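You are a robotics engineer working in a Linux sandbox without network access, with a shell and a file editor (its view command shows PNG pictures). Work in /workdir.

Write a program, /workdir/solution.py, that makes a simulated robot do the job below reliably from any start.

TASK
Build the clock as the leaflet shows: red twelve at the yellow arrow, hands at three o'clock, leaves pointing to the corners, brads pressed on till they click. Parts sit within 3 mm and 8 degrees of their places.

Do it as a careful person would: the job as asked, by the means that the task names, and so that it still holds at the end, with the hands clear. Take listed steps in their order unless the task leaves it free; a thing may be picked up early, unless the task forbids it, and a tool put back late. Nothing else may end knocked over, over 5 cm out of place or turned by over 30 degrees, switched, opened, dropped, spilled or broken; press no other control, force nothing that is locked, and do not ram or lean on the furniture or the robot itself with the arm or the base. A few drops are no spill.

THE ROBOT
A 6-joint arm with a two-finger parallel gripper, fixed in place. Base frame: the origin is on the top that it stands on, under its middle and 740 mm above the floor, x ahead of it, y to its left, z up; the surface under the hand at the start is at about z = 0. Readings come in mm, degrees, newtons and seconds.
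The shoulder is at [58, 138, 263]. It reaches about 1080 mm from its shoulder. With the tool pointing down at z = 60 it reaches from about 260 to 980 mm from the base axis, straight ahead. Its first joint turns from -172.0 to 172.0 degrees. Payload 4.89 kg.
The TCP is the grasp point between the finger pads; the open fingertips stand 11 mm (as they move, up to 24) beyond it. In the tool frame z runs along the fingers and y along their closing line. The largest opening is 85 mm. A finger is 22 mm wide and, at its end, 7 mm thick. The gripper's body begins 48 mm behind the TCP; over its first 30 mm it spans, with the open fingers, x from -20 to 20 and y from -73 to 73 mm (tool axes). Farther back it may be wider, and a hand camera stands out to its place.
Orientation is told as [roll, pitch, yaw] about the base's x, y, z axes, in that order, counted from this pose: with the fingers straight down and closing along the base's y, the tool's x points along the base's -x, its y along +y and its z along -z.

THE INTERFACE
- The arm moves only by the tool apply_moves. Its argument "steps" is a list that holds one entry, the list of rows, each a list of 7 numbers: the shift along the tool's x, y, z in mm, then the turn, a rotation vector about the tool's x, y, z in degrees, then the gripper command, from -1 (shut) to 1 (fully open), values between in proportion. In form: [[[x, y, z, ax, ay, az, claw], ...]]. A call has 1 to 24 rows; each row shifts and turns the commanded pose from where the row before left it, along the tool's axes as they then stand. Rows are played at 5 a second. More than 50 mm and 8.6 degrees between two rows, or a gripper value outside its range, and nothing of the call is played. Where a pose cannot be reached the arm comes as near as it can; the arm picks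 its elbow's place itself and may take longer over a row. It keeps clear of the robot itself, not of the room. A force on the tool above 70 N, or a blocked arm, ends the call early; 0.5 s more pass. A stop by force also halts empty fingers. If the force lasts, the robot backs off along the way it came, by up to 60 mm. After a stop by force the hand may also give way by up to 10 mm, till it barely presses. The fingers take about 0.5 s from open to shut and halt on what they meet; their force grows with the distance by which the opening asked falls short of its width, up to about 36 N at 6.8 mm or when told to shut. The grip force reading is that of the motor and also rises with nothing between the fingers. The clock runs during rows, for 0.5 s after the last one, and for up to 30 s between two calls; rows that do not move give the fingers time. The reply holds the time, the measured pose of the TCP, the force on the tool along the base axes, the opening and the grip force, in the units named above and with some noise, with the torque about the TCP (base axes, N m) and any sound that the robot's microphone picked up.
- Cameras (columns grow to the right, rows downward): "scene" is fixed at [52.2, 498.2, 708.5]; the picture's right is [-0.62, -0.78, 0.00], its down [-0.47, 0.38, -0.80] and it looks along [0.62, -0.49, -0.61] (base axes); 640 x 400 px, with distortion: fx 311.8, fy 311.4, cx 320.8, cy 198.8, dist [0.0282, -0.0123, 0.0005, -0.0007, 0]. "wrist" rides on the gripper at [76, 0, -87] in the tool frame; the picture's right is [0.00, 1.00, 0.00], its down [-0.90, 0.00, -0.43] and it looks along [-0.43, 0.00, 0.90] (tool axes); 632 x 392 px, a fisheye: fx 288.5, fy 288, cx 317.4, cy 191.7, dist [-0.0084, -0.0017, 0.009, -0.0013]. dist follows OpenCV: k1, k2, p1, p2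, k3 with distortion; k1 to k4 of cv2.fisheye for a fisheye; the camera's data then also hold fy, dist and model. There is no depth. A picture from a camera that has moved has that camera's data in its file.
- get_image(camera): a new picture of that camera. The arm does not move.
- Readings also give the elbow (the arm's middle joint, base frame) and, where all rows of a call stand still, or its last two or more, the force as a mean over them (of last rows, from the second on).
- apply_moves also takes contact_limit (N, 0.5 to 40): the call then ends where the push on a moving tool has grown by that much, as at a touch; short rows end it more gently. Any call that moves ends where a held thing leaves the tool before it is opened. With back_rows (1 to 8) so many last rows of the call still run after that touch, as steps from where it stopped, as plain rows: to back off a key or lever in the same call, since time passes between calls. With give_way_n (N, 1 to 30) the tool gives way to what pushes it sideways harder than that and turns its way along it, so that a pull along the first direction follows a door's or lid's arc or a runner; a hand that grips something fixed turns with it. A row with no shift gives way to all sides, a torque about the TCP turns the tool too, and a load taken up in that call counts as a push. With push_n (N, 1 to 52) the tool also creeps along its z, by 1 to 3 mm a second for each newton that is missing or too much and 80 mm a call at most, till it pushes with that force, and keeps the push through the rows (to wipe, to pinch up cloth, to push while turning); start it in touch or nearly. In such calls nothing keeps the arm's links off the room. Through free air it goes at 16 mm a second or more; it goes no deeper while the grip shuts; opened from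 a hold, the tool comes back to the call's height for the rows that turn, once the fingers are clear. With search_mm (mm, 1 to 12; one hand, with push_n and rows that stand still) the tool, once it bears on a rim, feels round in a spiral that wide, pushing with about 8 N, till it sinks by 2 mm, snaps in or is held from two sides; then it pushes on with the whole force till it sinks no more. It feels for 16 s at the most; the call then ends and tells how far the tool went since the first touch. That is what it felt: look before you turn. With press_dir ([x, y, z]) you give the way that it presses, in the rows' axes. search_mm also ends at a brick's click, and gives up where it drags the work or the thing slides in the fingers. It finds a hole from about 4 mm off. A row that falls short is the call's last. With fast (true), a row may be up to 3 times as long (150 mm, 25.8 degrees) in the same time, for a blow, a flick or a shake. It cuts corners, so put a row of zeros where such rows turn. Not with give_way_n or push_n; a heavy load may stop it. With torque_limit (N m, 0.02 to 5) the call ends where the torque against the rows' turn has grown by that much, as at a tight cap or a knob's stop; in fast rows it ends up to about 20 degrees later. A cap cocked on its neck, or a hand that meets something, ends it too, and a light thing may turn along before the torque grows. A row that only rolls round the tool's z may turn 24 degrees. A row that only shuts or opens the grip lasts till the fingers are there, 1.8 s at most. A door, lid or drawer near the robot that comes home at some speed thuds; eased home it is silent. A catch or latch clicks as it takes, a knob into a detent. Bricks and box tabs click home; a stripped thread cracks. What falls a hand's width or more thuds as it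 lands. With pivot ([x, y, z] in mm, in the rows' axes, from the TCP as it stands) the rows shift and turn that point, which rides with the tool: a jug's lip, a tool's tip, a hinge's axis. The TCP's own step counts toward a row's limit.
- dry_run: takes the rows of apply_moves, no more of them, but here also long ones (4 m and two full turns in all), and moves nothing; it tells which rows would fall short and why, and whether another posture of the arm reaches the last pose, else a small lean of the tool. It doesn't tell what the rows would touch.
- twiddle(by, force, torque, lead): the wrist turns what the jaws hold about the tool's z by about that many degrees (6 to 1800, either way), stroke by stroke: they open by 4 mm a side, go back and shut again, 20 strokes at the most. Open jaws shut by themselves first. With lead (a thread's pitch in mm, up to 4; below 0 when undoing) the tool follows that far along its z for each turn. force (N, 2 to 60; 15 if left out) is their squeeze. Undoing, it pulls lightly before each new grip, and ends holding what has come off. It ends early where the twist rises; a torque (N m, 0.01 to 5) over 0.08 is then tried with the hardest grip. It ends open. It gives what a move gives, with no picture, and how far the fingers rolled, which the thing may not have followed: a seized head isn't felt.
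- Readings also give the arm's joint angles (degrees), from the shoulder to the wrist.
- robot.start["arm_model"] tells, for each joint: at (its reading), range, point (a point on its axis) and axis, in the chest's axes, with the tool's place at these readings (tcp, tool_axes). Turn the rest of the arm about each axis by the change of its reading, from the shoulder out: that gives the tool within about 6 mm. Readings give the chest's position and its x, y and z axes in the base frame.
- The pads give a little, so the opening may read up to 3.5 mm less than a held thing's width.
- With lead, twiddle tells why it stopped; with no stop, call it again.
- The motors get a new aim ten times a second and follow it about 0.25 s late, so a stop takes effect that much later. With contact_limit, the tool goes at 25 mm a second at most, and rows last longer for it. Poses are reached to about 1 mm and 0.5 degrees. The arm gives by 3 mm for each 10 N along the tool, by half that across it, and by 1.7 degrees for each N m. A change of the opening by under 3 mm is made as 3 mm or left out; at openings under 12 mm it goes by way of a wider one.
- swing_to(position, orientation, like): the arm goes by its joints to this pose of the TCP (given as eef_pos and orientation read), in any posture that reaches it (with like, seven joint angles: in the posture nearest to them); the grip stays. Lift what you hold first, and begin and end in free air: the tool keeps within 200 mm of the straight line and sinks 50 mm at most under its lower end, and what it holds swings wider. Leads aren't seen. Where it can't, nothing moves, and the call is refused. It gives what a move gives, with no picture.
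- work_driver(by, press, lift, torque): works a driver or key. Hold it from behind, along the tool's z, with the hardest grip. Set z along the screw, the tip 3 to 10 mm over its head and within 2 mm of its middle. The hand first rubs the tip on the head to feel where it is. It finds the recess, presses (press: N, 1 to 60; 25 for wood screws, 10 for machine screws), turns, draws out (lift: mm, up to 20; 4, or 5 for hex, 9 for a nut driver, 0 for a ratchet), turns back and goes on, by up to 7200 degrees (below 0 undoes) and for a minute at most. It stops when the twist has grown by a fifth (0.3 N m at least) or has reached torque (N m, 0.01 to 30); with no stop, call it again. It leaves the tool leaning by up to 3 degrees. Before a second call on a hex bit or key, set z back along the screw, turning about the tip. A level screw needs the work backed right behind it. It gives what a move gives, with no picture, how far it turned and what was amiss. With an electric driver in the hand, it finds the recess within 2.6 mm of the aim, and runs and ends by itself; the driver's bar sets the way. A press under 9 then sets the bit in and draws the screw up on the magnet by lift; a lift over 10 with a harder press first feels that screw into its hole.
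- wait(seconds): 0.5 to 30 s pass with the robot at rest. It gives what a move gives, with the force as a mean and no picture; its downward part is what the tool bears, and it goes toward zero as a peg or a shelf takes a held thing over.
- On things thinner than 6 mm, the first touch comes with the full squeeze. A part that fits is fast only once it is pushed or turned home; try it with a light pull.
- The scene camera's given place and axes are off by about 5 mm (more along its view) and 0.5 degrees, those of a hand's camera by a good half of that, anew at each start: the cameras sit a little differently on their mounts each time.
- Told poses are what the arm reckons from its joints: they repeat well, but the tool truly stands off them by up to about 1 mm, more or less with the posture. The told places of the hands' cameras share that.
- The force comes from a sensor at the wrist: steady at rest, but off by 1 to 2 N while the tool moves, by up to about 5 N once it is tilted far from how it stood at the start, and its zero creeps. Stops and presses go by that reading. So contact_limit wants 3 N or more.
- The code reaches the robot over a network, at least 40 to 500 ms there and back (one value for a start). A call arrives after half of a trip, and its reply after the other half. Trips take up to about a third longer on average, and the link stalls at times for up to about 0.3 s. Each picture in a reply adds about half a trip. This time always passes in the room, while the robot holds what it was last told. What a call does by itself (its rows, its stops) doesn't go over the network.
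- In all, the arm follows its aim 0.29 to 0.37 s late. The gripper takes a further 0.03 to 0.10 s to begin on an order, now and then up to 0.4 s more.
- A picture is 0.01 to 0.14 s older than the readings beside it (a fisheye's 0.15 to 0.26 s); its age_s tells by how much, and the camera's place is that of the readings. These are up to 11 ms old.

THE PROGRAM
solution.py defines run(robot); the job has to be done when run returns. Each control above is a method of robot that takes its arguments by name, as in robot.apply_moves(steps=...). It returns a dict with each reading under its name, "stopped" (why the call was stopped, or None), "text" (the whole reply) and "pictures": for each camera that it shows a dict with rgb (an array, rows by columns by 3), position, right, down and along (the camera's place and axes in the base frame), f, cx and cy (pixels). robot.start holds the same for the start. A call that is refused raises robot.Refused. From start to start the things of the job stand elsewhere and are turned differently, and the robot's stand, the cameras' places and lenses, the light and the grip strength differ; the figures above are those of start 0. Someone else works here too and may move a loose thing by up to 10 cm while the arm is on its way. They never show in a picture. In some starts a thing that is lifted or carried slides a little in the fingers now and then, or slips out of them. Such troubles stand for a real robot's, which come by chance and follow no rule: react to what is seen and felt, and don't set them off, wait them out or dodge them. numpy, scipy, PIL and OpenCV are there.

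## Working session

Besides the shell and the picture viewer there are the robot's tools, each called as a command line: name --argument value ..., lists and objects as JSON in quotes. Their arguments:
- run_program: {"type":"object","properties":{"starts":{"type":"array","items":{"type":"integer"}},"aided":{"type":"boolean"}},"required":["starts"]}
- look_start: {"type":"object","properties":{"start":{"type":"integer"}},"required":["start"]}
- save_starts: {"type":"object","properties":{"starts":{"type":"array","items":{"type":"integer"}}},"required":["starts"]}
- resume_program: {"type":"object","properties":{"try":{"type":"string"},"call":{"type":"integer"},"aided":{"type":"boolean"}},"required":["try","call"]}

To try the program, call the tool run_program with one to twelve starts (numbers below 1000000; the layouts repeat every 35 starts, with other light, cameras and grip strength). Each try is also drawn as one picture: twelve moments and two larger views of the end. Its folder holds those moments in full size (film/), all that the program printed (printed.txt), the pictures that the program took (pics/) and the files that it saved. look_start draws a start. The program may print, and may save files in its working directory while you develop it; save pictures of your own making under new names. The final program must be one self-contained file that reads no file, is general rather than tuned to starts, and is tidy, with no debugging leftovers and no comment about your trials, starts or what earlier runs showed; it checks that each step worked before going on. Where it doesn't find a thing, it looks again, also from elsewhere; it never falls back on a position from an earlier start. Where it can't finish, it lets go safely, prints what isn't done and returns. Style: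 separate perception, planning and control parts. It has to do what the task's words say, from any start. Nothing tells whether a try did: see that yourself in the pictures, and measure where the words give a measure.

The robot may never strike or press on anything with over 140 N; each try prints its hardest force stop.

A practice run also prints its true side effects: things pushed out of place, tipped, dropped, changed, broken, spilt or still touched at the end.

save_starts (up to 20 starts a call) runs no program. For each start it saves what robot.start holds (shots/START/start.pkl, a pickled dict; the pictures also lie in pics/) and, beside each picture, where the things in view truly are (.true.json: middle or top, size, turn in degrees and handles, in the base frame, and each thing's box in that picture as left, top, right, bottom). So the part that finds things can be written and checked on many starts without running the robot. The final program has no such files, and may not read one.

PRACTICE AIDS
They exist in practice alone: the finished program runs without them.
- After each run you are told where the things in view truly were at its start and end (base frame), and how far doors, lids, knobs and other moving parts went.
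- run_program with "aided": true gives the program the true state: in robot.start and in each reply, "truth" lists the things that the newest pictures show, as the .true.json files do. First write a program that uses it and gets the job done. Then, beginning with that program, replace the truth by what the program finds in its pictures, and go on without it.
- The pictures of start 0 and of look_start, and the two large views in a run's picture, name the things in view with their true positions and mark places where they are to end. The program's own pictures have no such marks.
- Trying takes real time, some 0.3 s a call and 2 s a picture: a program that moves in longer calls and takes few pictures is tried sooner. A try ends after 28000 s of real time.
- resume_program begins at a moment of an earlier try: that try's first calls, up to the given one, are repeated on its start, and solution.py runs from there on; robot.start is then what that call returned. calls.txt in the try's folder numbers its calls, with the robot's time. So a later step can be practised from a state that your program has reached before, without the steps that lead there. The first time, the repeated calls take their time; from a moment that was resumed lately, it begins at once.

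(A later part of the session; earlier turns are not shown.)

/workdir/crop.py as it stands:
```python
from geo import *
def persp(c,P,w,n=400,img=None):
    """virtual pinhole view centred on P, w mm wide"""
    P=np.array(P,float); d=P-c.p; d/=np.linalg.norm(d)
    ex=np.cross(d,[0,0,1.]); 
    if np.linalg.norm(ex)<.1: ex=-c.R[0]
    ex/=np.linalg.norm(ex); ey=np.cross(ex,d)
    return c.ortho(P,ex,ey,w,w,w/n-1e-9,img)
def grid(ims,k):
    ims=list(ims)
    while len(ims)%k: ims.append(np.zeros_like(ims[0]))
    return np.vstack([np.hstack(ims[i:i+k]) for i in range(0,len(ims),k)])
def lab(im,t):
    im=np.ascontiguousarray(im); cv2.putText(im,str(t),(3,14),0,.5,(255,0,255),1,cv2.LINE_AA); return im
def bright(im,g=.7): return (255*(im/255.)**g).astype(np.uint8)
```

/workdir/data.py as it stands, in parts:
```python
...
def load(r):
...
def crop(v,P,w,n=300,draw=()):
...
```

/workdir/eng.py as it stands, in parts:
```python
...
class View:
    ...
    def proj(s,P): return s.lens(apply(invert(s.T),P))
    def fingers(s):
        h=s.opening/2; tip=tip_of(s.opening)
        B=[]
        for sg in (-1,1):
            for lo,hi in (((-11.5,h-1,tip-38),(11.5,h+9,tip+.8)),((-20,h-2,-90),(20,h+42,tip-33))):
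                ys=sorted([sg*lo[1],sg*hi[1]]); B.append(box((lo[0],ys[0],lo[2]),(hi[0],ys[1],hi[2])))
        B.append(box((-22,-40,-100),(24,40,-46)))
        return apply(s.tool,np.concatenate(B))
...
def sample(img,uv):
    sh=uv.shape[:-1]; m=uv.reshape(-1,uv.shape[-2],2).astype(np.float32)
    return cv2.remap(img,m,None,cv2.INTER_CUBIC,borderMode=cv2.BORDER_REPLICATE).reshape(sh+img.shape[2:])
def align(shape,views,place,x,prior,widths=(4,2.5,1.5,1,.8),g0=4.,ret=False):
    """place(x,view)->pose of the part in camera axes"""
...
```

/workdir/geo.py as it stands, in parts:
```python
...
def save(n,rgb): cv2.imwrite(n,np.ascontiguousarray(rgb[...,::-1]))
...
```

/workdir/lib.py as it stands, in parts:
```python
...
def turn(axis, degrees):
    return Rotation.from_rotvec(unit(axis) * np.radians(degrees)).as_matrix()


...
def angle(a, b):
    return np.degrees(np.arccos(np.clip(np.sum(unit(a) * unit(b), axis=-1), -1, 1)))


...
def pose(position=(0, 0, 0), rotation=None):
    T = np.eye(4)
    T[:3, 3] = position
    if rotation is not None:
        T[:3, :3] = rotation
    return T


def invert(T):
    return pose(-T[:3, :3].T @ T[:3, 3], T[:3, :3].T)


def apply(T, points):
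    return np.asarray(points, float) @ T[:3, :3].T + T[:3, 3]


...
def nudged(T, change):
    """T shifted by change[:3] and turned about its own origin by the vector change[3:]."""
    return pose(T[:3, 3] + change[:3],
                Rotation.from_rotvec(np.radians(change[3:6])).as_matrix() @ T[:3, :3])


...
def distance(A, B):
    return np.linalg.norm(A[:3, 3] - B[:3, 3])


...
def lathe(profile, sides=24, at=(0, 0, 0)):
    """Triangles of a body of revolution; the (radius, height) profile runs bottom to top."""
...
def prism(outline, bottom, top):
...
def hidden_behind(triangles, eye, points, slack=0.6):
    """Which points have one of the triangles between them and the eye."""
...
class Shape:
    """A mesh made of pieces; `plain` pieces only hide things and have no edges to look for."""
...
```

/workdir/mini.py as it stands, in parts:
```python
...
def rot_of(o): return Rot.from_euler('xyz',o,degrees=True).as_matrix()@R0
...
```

View /workdir/v/a.png

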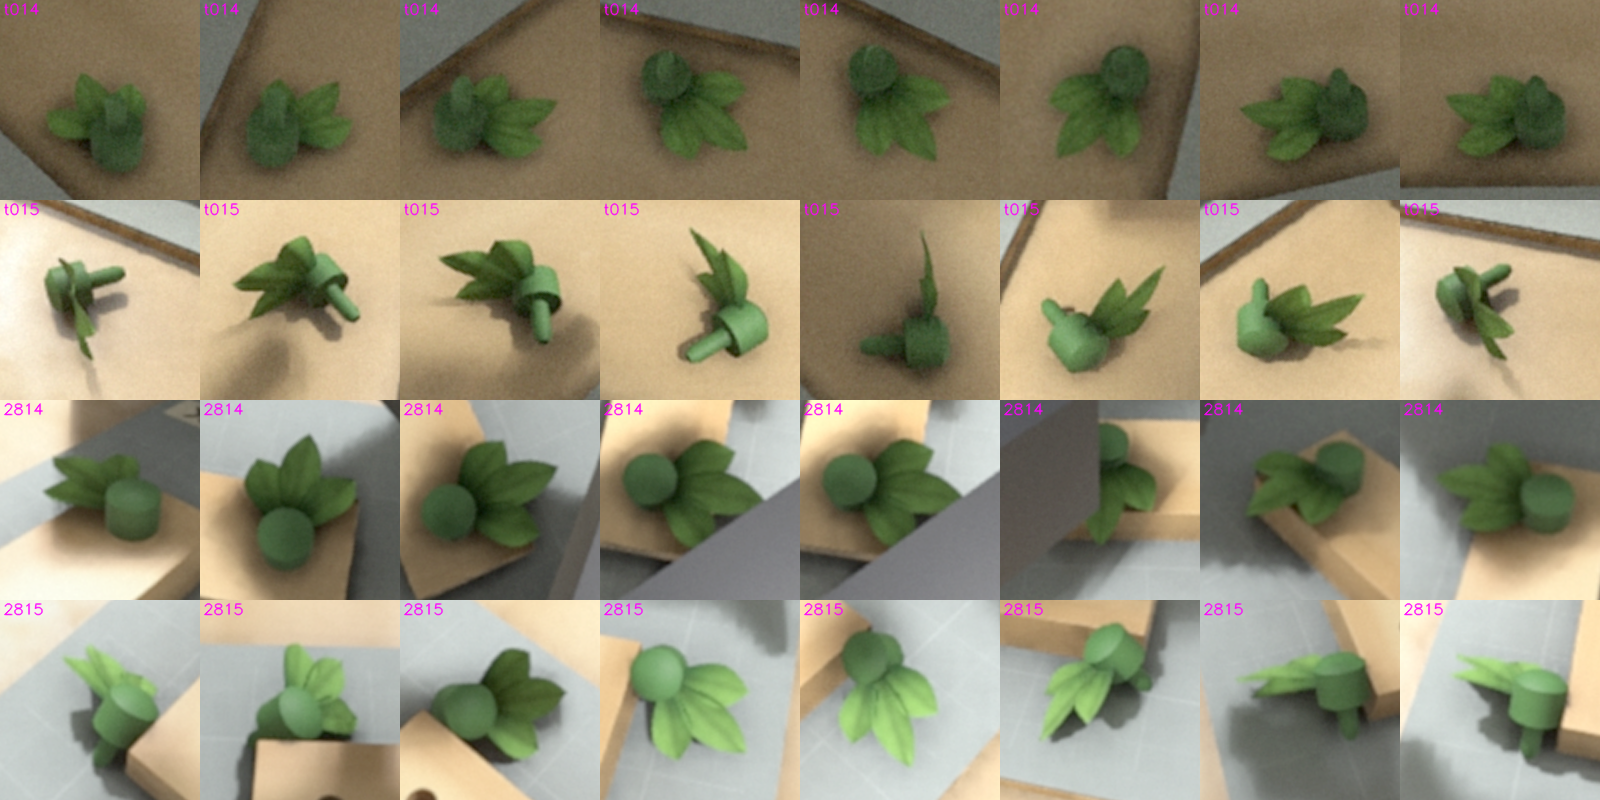

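```bash
cd /workdir && cat > t.py <<'E'
from data import *
ims=[]
for r in ['008_start0','008_start28']:
    V,M,T,P=load(r)
    for k in V:
        if 'flower' in k:
            i=int(k[-2:]); print(k,T[i])
            L=[lab(crop(v,T[i]['centre'],60,200),r[-2:]+k[-2:]) for v in V[k]][:6]; ims+=L
for r in ['009_start56','009_start69','009_start46','009_start50','009_start41']:
    V,M,T,P=load(r)
    for k in V:
        if k[0]=='c' and k!='cal':
            i=int(k[1:]); 
            if 'flower' in T[i]['name']: print(k,T[i]); ims+=[lab(crop(v,T[i]['centre'],60,200),r[-2:]+k[-2:]) for v in V[k]]
save('v/a.png',grid(ims,6))
E
python3 t.py | grep -v '^00'
```

```text
blue cast flower13 {'name': 'blue cast flower', 'centre': [497.0, -111.0, 18.0], 'size': [35.0, 35.0, 32.0], 'yaw': -89.0, 'tilt': 55, 'foot_top_z': [-8.0, 45.0]}
yellow cast flower11 {'name': 'yellow cast flower', 'centre': [231.0, -386.0, 16.0], 'size': [35.0, 35.0, 32.0], 'yaw': -153.0, 'tilt': 180, 'foot_top_z': [0.0, 32.0]}
blue cast flower13 {'name': 'blue cast flower', 'centre': [471.0, -145.0, 19.0], 'size': [35.0, 35.0, 32.0], 'yaw': -60.0, 'tilt': 54, 'foot_top_z': [-10.0, 48.0]}
c12 {'name': 'red cast flower', 'centre': [354.0, -381.0, 16.0], 'size': [35.0, 35.0, 32.0], 'yaw': 108.0, 'tilt': 180, 'foot_top_z': [0.0, 32.0]}
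c10 {'name': 'red cast flower', 'centre': [130.0, -490.0, 13.0], 'size': [35.0, 35.0, 32.0], 'yaw': 58.0, 'tilt': 66, 'foot_top_z': [-13.0, 39.0]}
c10 {'name': 'red cast flower', 'centre': [327.0, -354.0, 10.0], 'size': [35.0, 35.0, 32.0], 'yaw': 149.0, 'tilt': 55, 'foot_top_z': [-16.0, 37.0]}
c11 {'name': 'yellow cast flower', 'centre': [522.0, -262.0, 10.0], 'size': [35.0, 35.0, 32.0], 'yaw': 56.0, 'tilt': 55, 'foot_top_z': [-19.0, 40.0]}
c10 {'name': 'red cast flower', 'centre': [339.0, -374.0, 16.0], 'size': [35.0, 35.0, 32.0], 'yaw': -64.0, 'tilt': 180, 'foot_top_z': [0.0, 32.0]}
c12 {'name': 'red cast flower', 'centre': [286.0, -399.0, 14.0], 'size': [35.0, 35.0, 32.0], 'yaw': -136.0, 'tilt': 73, 'foot_top_z': [-11.0, 40.0]}
```

View /workdir/v/a.png

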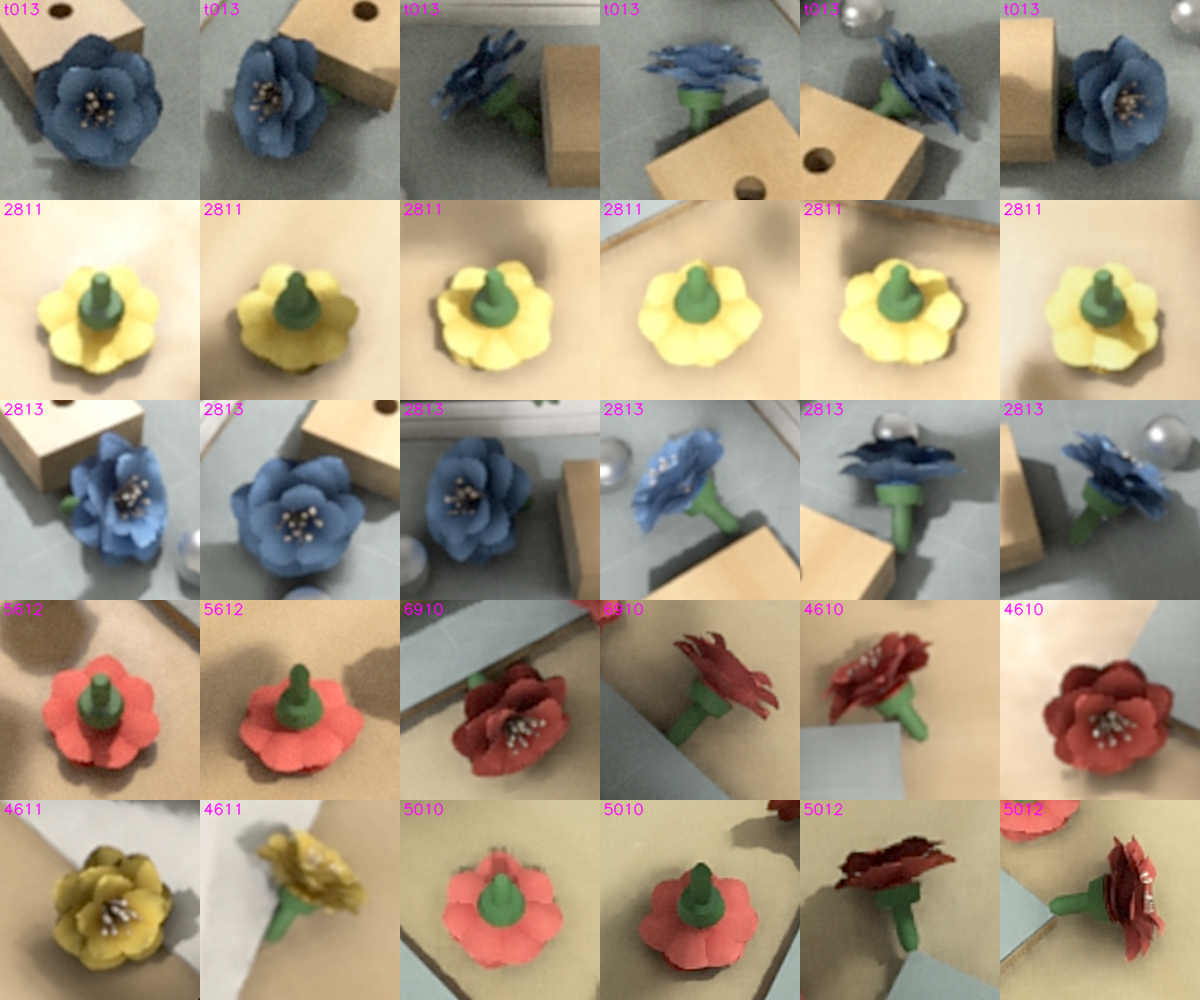

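```bash
cd /workdir && cat > t.py <<'E'
from data import *
ims=[]
for r in ['009_start56','009_start69','009_start46']:
    V,M,T,P=load(r)
    xs,ys=np.meshgrid(np.arange(-500,500,.7),np.arange(300,-200,-.7))
    G=apply(M,np.dstack([xs,ys,np.full_like(xs,14)]))
    best=np.zeros(xs.shape); out=np.zeros(xs.shape+(3,),np.uint8)
    for v in V['survey']:
        uv=v.proj(G).astype(np.float32); d=G-v.T[:3,3]; n=np.linalg.norm(d,axis=2)
        q=(-d[...,2]/n)/n*((uv[...,0]>5)&(uv[...,0]<626)&(uv[...,1]>3)&(uv[...,1]<250)&(np.linalg.norm(uv-v.c,axis=2)<300))
        im=cv2.remap(v.rgb,uv,None,cv2.INTER_CUBIC); m=q>best; out[m]=im[m]; best[m]=q[m]
    ims.append(bright(out))
save('v/a.png',np.vstack(ims[:2]))
E
python3 t.py | grep -v '^00'
```

```text
(no output)
```

View /workdir/v/a.png

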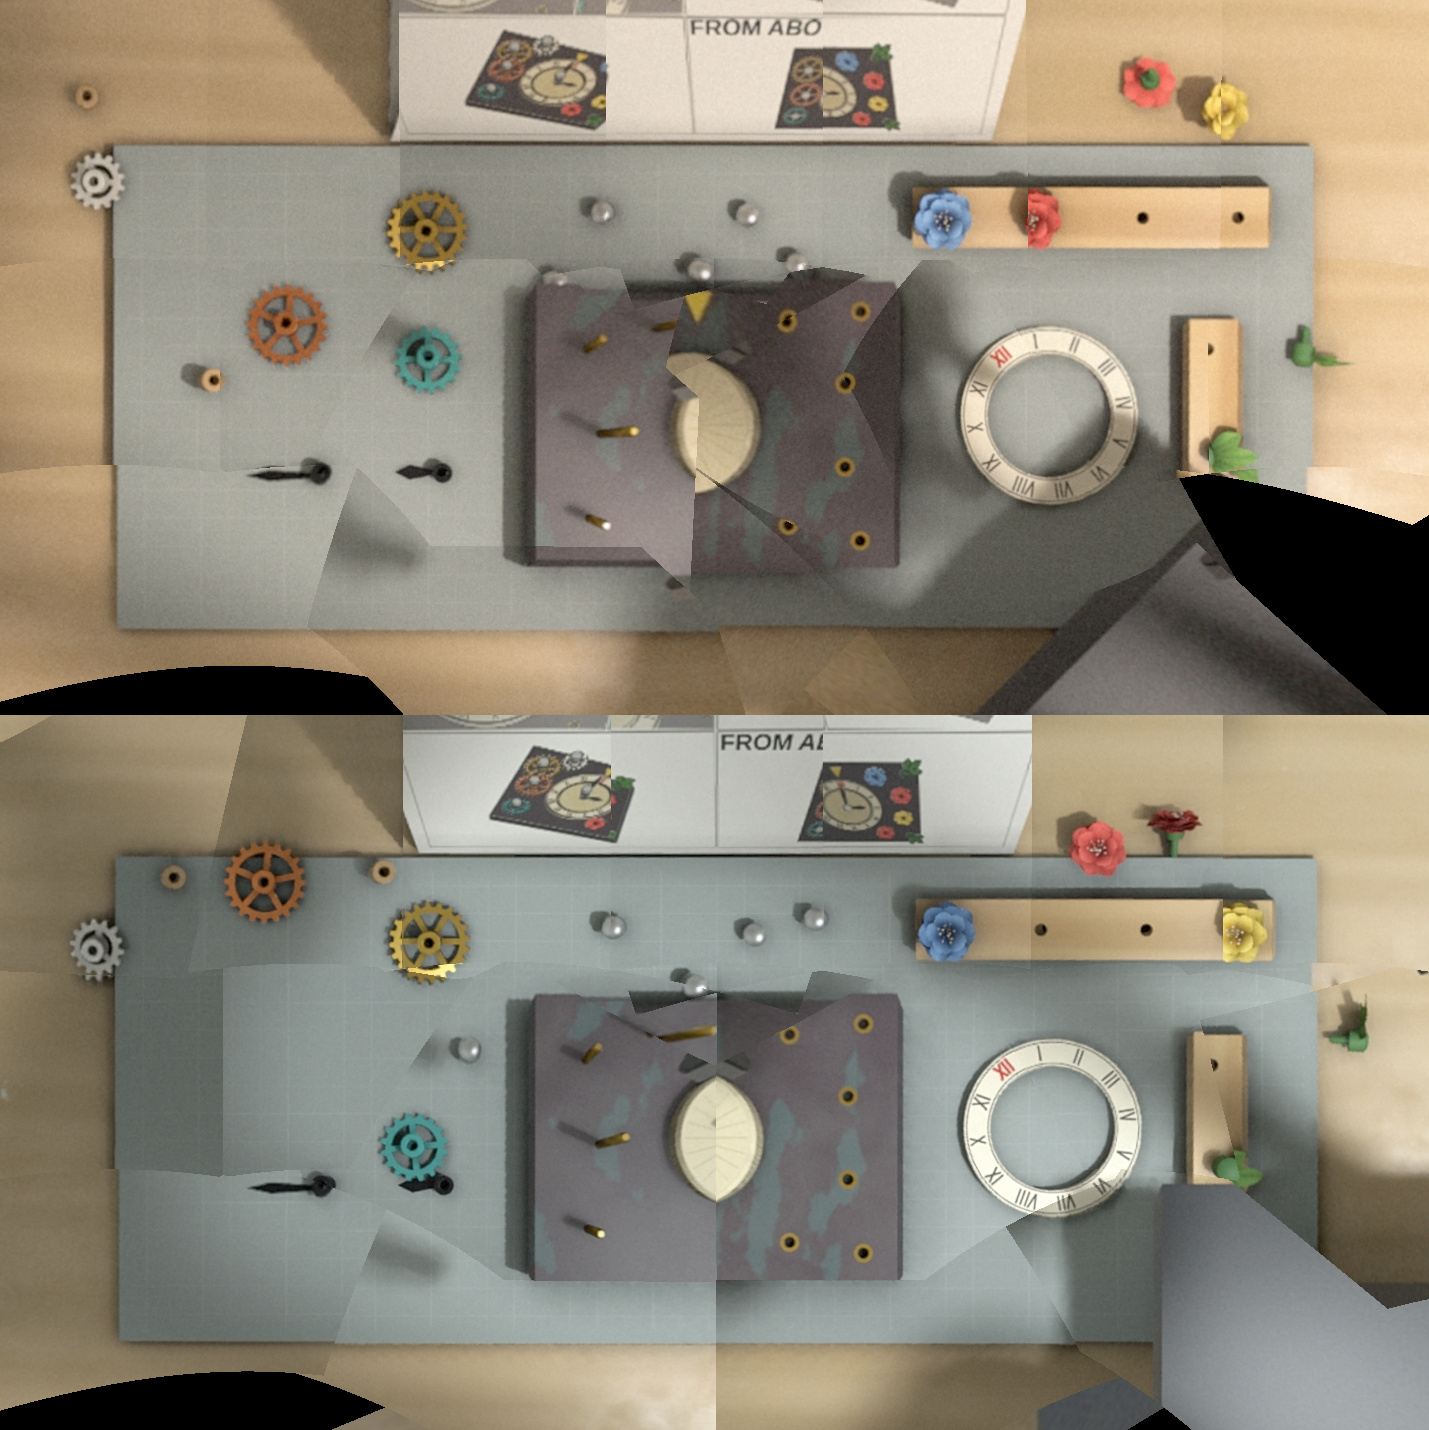

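```bash
cd /workdir && cat runs/005_start0/solution.py | head -50; python3 -c "
import pickle
o=pickle.load(open('runs/005_start0/'+[f for f in __import__('os').listdir('runs/005_start0') if f.endswith('pkl')][0],'rb'))
print(type(o),len(o)); print([ (x[0] if isinstance(x,tuple) else x) for x in o][:60])"; ls runs/005_start0
```

```text
import numpy as np, cv2
from scipy.spatial.transform import Rotation as Rot
R0=np.diag([-1.,1,-1])
def rot_of(o): return Rot.from_euler('xyz',o,degrees=True).as_matrix()@R0
class Arm:
    def __init__(s,robot):
        s.r=robot; s.last=robot.start; s.p=np.array(s.last['eef_pos'],float); s.R=rot_of(s.last['orientation']); s.g=1.0
    def go(s,p,R=None,g=None,step=45,**kw):
        p=np.array(p,float); R=s.R if R is None else R
        if g is not None: s.g=g
        rv=Rot.from_matrix(s.R.T@R).as_rotvec()
        n=max(1,int(np.ceil(max(np.linalg.norm(p-s.p)/step,np.degrees(np.linalg.norm(rv))/8))))
        rows=[];d=(p-s.p)/n;Rc=s.R
        for i in range(n):
            rows.append([*map(float,Rc.T@d),*map(float,np.degrees(rv)/n),s.g]); Rc=Rc@Rot.from_rotvec(rv/n).as_matrix()
        rows.append([0,0,0,0,0,0,s.g])
        for i in range(0,len(rows),24):
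            s.last=s.r.apply_moves(steps=[rows[i:i+24]],**kw)
        s.p=p;s.R=R
        if s.last['stopped']: print('go',p.round(1),s.last['stopped'])
        return s.last
def cam_pose(c,along,down):
    along=np.array(along,float);along/=np.linalg.norm(along);down=np.array(down,float);down-=along*(down@along);down/=np.linalg.norm(down)
    Cb=np.array([np.cross(down,along),down,along]).T
    Ct=np.array([[0,1,0],[-.9016,0,-.4327],[-.4327,0,.9016]]).T
    R=Cb@Ct.T; u,_,vt=np.linalg.svd(R);R=u@vt
    return np.array(c)-R@np.array([76,0,-87.]),R
import pickle
def run(robot):
    a=Arm(robot)
    out=[]
    def Rz(y): return Rot.from_euler('z',y,degrees=True).as_matrix()
    def Rp(y,t): return Rz(y)@Rot.from_euler('y',t,degrees=True).as_matrix()@R0
    def shot(name,P,yaw,tilt,clear):
        # object in front of the fingers, tool tilted back by tilt
        R=Rp(yaw,-tilt)
        p=np.array(P,float)-R[:,2]*clear+R[:,0]*(-0)
        a.go([a.p[0],a.p[1],max(a.p[2],110)]); a.go([p[0],p[1],max(p[2],110)],R); a.go(p)
        r=robot.get_image(camera='wrist'); out.append((name,P,r['pictures']['wrist'],r.get('truth'),a.last['eef_pos'],a.last['orientation']))
    pl=np.array([477,88,0.]);ex=np.array([-.707,-.707,0]);ey=np.array([.707,-.707,0])
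    # plaque from above
    for yaw in (-45,45,-135):
        R=Rp(yaw,25.6); c=pl+[0,0,230]; a.go(c-R@np.array([76,0,-87.]),R)
        r=robot.get_image(camera='wrist'); out.append(('plaque',pl,r['pictures']['wrist'],r.get('truth'),a.last['eef_pos'],a.last['orientation']))
    for name,P in [('arbor',pl+[0,0,50]),('postA',pl-ex*97+ey*50+[0,0,45]),('postB',pl-ex*90-ey*30+[0,0,45])]:
        shot(name,P,-45,0,35); shot(name,P,-45,35,45)
    for name,P in [('hour',[600,253,12]),('minute',[667,320,12]),('teal',[654,194,14]),('gold',[718,131,14]),('bobbin',[779,258,15]),('white',[788,125,14])]:
        shot(name,P,20,0,30); shot(name,P,20,35,50)
    for name,P in [('brad',[602,27,14]),('blue',[497,-111,18]),('red',[421,-180,28]),('yellow',[326,-356,16]),('leaf',[422,-306,14])]:
        shot(name,P,-60 if name!='brad' else -45,0,40); shot(name,P,-60 if name!='brad' else -45,35,55)
<class 'list'> 33
['plaque', 'plaque', 'plaque', 'arbor', 'arbor', 'postA', 'postA', 'postB', 'postB', 'hour', 'hour', 'minute', 'minute', 'teal', 'teal', 'gold', 'gold', 'bobbin', 'bobbin', 'white', 'white', 'brad', 'brad', 'blue', 'blue', 'red', 'red', 'yellow', 'yellow', 'leaf', 'leaf', 'ring', 'leaf']
calls.txt
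film
film.png
pics
printed.txt
shots.pkl
solution.py
```

```bash
cd /workdir && cat > t.py <<'E'
from data import *
o=pickle.load(open('runs/005_start0/shots.pkl','rb'))
from mini import rot_of
V=[]
for n,P,p,tr,e,ori in o:
    v=View(p,pose(e,rot_of(ori))); v.T=v.told@nudged(np.eye(4),np.array([1.1,-2.4,-6.94,-.04,.21,.08])); V.append((n,P,v))
def tube(ri,ro,a,b,n=24): return lathe([(ri,a),(ro,a),(ro,b),(ri,b),(ri,a)],n)
def gear(ri,rr,rt,t=4): return Shape([tube(3.5,8,0,12),tube(ri,rt,0,t,36),lathe([(rr,t+.02),(rr-.05,t+.02)],36)])
def hand(L,w,at,h=9): return Shape([tube(3.5,7,0,h),prism([(2.25,6),(w,at),(0,L),(-w,at),(-2.25,6)],1,4)])
S=dict(teal=gear(16,20.5,23.7),gold=gear(19.5,24.5,27.8),white=gear(11.5,16.5,19.7),bobbin=Shape([tube(3.5,8,0,13)]),hour=hand(34,5,23.5),minute=hand(53,3.5,38),
 brad=Shape([lathe([(0,0),(7.5,0),(7.5,8),(6.6,10),(4,11.5),(0,12)])]))
ims=[]
for k,sh in S.items():
    vs=[v for n,P,v in V if n==k]; P=[P for n,P,v in V if n==k][0]
    T0=pose([P[0],P[1],8],turn(Z,-45 if k in('hour','minute') else 0))
    if k=='hour': T0[:3,3]-=13.5*T0[:3,1]
    if k=='minute': T0[:3,3]-=23*T0[:3,1]
    x,sc=align(sh,vs,lambda x,v:invert(v.T)@nudged(T0,x),np.zeros(6),[3,3,.1,.1,.1,5],widths=(6,4,2.5,1.5,1,.8))
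    print(k,x.round(2),round(sc,2)); T=nudged(T0,x); w={'bobbin':30,'brad':30}.get(k,66); c=apply(T,(0,{'hour':13,'minute':23}.get(k,0),6))
    for v in vs: ims+=[crop(v,c,w,260),crop(v,c,w,260,[(sh,T)])]
save('v/a.png',grid(ims[:4]+ims[8:],4))
E
python3 t.py
```

```text
teal [ 0.33  0.33  0.35  0.07 -0.24  2.05] 0.48
gold [-0.62 -0.23  0.58  0.08 -0.21 -0.48] 0.46
white [ 0.21 -0.09  0.48 -0.01 -0.05  2.76] 0.47
bobbin [-0.29  0.2   0.17  0.01 -0.02  1.87] 0.64
hour [ 0.24  0.52  0.03 -0.05  0.05  1.22] 0.45
minute [-0.44  0.35  0.   -0.08  0.04  0.65] 0.45
brad [ 8.46 -1.02  0.05 -0.   -0.   -0.58] 0.23
```

View /workdir/v/a.png

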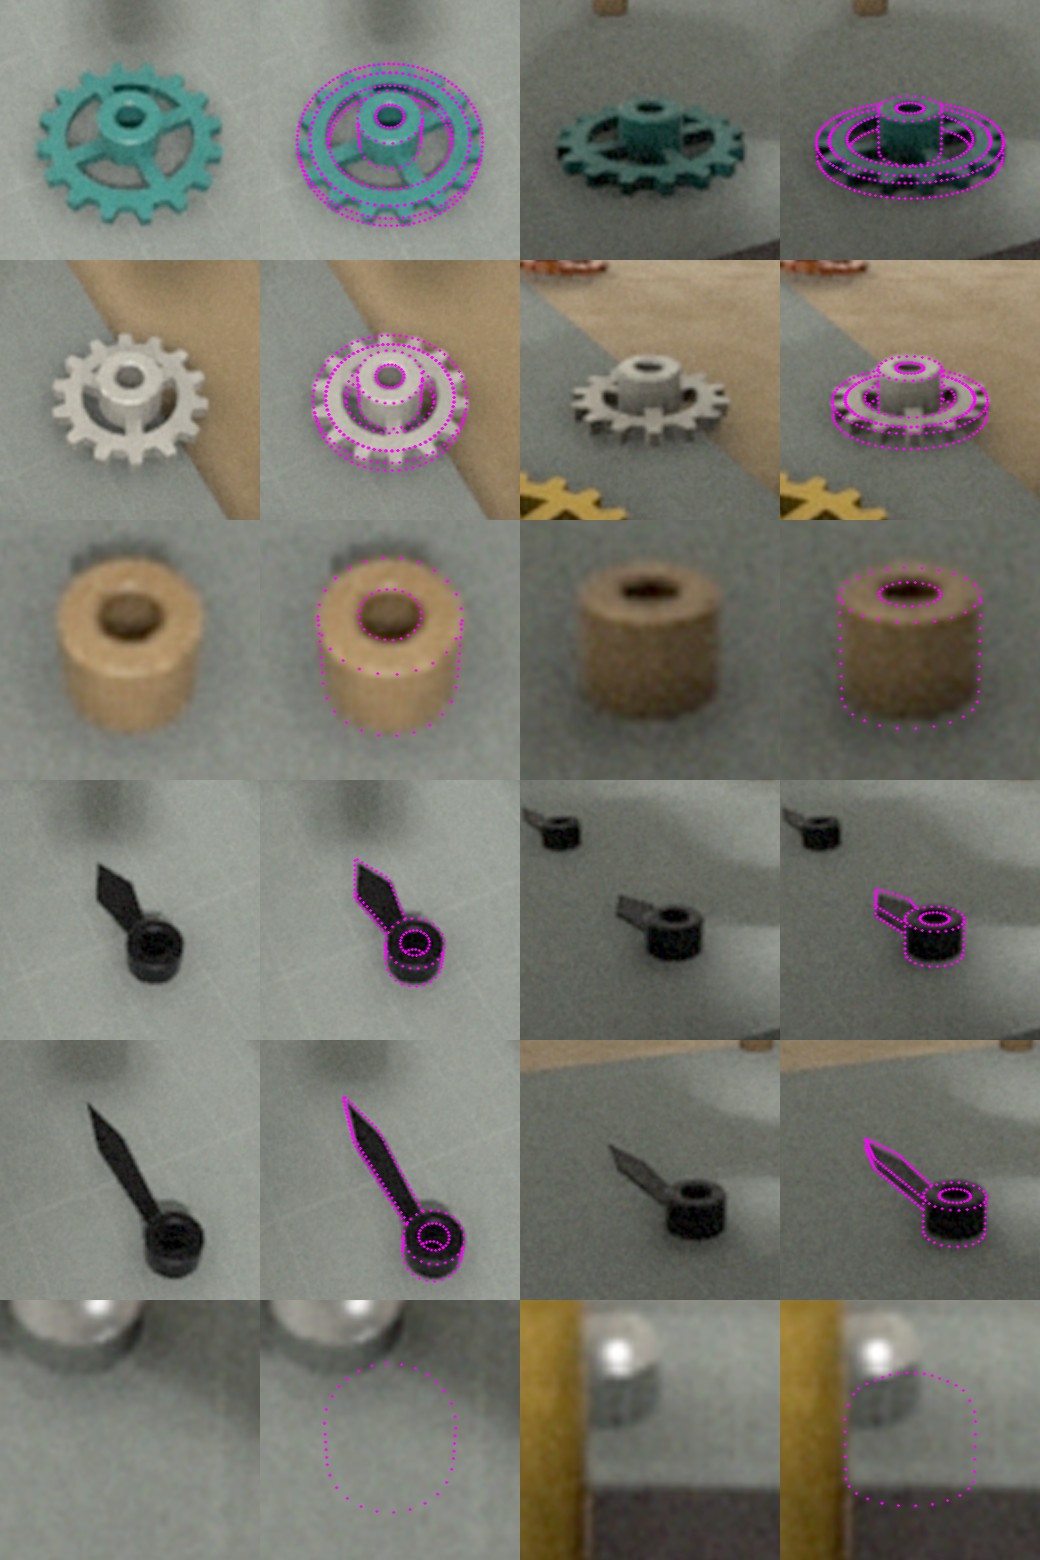

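```bash
cd /workdir && cat > t.py <<'E'
from data import *
ims=[]
for r,pts in (('009_start56',[(601,210),(748,213),(701,268)]),('009_start69',[(612,211),(754,218),(468,333)])):
    V,M,T,P=load(r)
    for px,py in pts:
        c=apply(M,(-500+.7*px,300-.7*py,15)); L=[]
        for v in V['cal']+V['survey']:
            uv=v.proj(c)
            if 10<uv[0]<620 and 10<uv[1]<380 and np.linalg.norm(uv-v.c)<290 and not hidden_behind(v.fingers(),v.T[:3,3],c[None])[0]: L.append((distance(v.T,pose(c)),v))
        L.sort(key=lambda a:a[0]); L=L[:7]
        row=[lab(crop(v,c,36,160),'%d %d'%(d,angle(c-v.T[:3,3],-Z))) for d,v in L]; ims+=row+[row[0]*0]*(7-len(row))
save('v/a.png',grid(ims,7))
E
python3 t.py
```

```text
009_start56 [-0.14  0.12 -0.35  0.07 -0.04 -0.06  0.72 -3.59 -4.17 -0.15 -0.05  0.21] 0.68
009_start69 [-0.83 -1.47  0.02 -0.06  0.04  0.04 -0.32 -1.07  2.21 -0.29 -0.25 -0.21] 0.77
```

View /workdir/v/a.png

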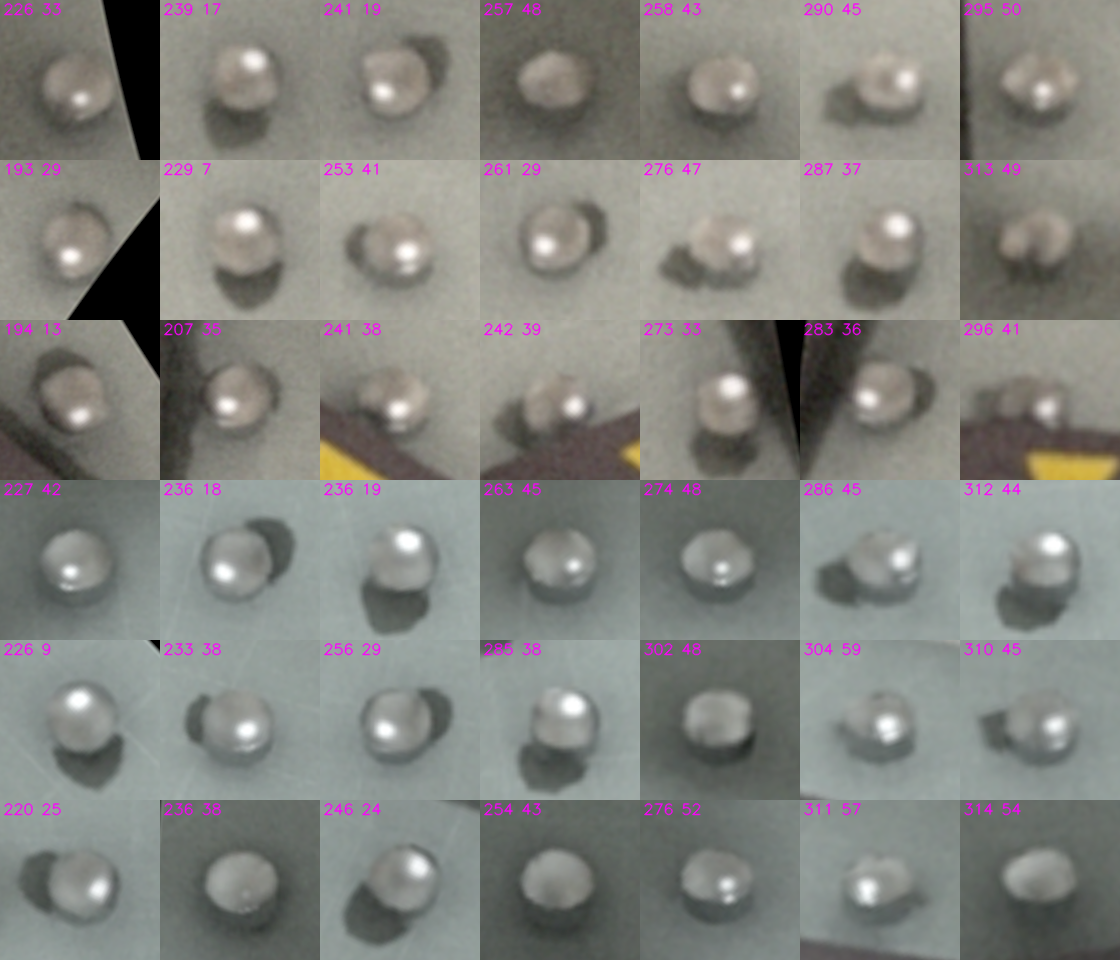

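```bash
cd /workdir && cat > t.py <<'E'
from data import *
import collections
RUNS=['007_start5','007_start10','008_start0','008_start28','009_start56','009_start69','009_start46','009_start41','009_start50','009_start64']
def circ(r,z,n=24): a=np.arange(n)*6.283/n; return np.stack([r*np.cos(a),r*np.sin(a),np.full(n,z)],1)
D=collections.defaultdict(list)
for r in RUNS:
    V,M,T,P=load(r); S=collections.defaultdict(list)
    for t in T:
        n=t['name']; c=np.array(t['centre']); k=n.split()[0]
        if t['tilt']>2 and 'flower' not in n and 'leaf' not in n: continue
        pts={'teal':circ(18.2,-3),'gold':circ(22,-3),'white':circ(14,-3),'orange':circ(23,-3),'wooden':circ(5.7,6.5),'cream':circ(46.5,4),'short':circ(1,-1),'long':circ(.5,-1),
             'red':circ(9,8),'blue':circ(9,8),'yellow':circ(9,8),'green':circ(3,8)}.get(k)
        if pts is None or (k in('red','blue','yellow','green') and 2<t['tilt']): continue
        S[k].append(pts+c)
    g=np.random.default_rng(0)
    S['mat']=[apply(M,np.c_[g.uniform(-400,-150,60),g.uniform(-125,-60,60),np.full(60,8)]),apply(M,np.c_[g.uniform(150,400,60),g.uniform(85,120,60),np.full(60,8)])]
    S['table']=[apply(M,np.c_[g.uniform(-500,-450,60),g.uniform(-125,200,60),np.full(60,0)]),apply(M,np.c_[g.uniform(250,400,40),g.uniform(290,320,40),np.full(40,0)])]
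    S['rack']=[apply(M,np.c_[g.uniform(255,275,20),g.uniform(140,160,20),np.full(20,26)])]
    S['plaque']=[apply(P,np.c_[g.uniform(-50,50,60),g.uniform(-90,-60,60),np.zeros(60)])]
    S['boss']=[apply(P,circ(30,6))]; S['arrow']=[apply(P,circ(2,0)+(0,80,0))]
    C={}
    for k,L in S.items():
        pts=np.concatenate(L); o=[]
        for v in V['survey']:
            uv=v.proj(pts); ok=(uv[:,0]>10)&(uv[:,0]<620)&(uv[:,1]>5)&(uv[:,1]<260)&(np.linalg.norm(uv-v.c,axis=1)<290)&(angle(pts-v.T[:3,3],-Z)<40)
            if ok.any(): o.append(sample(cv2.GaussianBlur(v.rgb.astype(np.float32),(0,0),.7),uv[ok][None])[0])
        if o: c=np.log(np.clip(np.concatenate(o),0,None)+6); C[k]=np.stack([c[:,0]-c[:,1],c[:,1]-c[:,2],c.mean(1)],1)
    m=np.median(C['mat'],0); print(m.round(2), np.median(C['table']-m,0).round(2), np.median(C['cream']-m,0).round(2))
    for k in C: D[k].append(C[k]-m)
np.set_printoptions(suppress=True,linewidth=150)
for k,L in D.items():
    a=np.concatenate(L); print(k.ljust(7),len(a),'a',np.percentile(a[:,0],[5,50,95]).round(2),'b',np.percentile(a[:,1],[5,50,95]).round(2),'L',np.percentile(a[:,2],[5,50,95]).round(2),'hue',np.percentile(np.degrees(np.arctan2(a[:,1],a[:,0])),[5,50,95]).round())
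E
python3 t.py | grep -v '^00'
```

```text
[-0.02  0.06  4.9 ] [ 0.23  0.29 -0.25] [0.09 0.08 0.31]
[-0.07  0.06  4.61] [ 0.22  0.28 -0.23] [0.09 0.07 0.63]
[-0.03  0.07  4.99] [ 0.22  0.29 -0.35] [0.08 0.09 0.22]
[-0.05  0.02  5.14] [ 0.22  0.29 -0.26] [0.08 0.09 0.2 ]
[0.01 0.09 4.99] [ 0.22  0.29 -0.12] [0.09 0.08 0.18]
[-0.09  0.04  4.73] [ 0.22  0.28 -0.31] [0.1  0.08 0.43]
[-0.03  0.05  4.95] [ 0.22  0.29 -0.39] [0.09 0.09 0.26]
[-0.03  0.09  5.14] [ 0.21  0.29 -0.02] [0.08 0.09 0.13]
[-0.11  0.07  4.97] [0.21 0.29 0.  ] [0.09 0.09 0.13]
[-0.06  0.03  5.05] [0.21 0.28 0.02] [0.09 0.09 0.15]
cream   1157 a [0.06 0.09 0.12] b [0.05 0.09 0.13] L [-0.21  0.19  0.56] hue [31. 45. 53.]
short   408 a [-0.05  0.03  0.11] b [-0.13 -0.04  0.02] L [-2.31 -1.83 -1.11] hue [-118.  -52.  141.]
long    451 a [-0.03  0.03  0.07] b [-0.11 -0.05  0.04] L [-2.2  -1.8  -0.81] hue [-122.  -58.  136.]
gold    642 a [0.21 0.29 0.32] b [0.61 0.82 0.96] L [-0.78 -0.49  0.16] hue [68. 71. 73.]
teal    389 a [-0.8 -0.7 -0.5] b [-0.01  0.    0.02] L [-0.54 -0.31 -0.08] hue [-180.  179.  180.]
orange  501 a [0.57 0.65 0.69] b [0.44 0.6  0.71] L [-0.97 -0.67 -0.32] hue [38. 43. 46.]
white   374 a [0.06 0.07 0.08] b [0.01 0.03 0.05] L [-0.17  0.1   0.34] hue [ 9. 21. 36.]
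wooden  1053 a [0.23 0.28 0.3 ] b [0.24 0.33 0.38] L [-0.59 -0.28  0.01] hue [45. 50. 53.]
red     797 a [0.84 1.08 1.29] b [0.05 0.08 0.15] L [-1.14 -0.44 -0.15] hue [3. 5. 8.]
yellow  407 a [0.14 0.24 0.33] b [0.66 0.88 1.16] L [-0.56 -0.05  0.28] hue [70. 75. 79.]
blue    734 a [-0.42 -0.29 -0.11] b [-0.47 -0.37 -0.26] L [-1.24 -0.38  0.05] hue [-133. -129. -111.]
green   1166 a [-0.46 -0.37 -0.32] b [0.68 0.8  0.94] L [-2.02 -1.54 -0.37] hue [111. 115. 120.]
mat     3542 a [-0.01  0.    0.02] b [-0.01  0.    0.03] L [-0.42  0.    0.2 ] hue [-155.    0.  161.]
table   1695 a [0.2  0.22 0.24] b [0.25 0.29 0.32] L [-0.6  -0.23  0.26] hue [49. 52. 55.]
rack    730 a [0.23 0.28 0.3 ] b [0.23 0.38 0.42] L [-0.11  0.06  0.25] hue [45. 53. 55.]
plaque  742 a [-0.04  0.12  0.16] b [-0.07 -0.05  0.01] L [-1.38 -0.53 -0.11] hue [-141.  -25.    5.]
boss    237 a [0.09 0.12 0.14] b [0.16 0.2  0.24] L [-0.16  0.28  0.58] hue [54. 59. 63.]
arrow   410 a [0.13 0.21 0.23] b [0.35 1.13 1.26] L [-0.6  -0.26  0.7 ] hue [67. 79. 80.]
```

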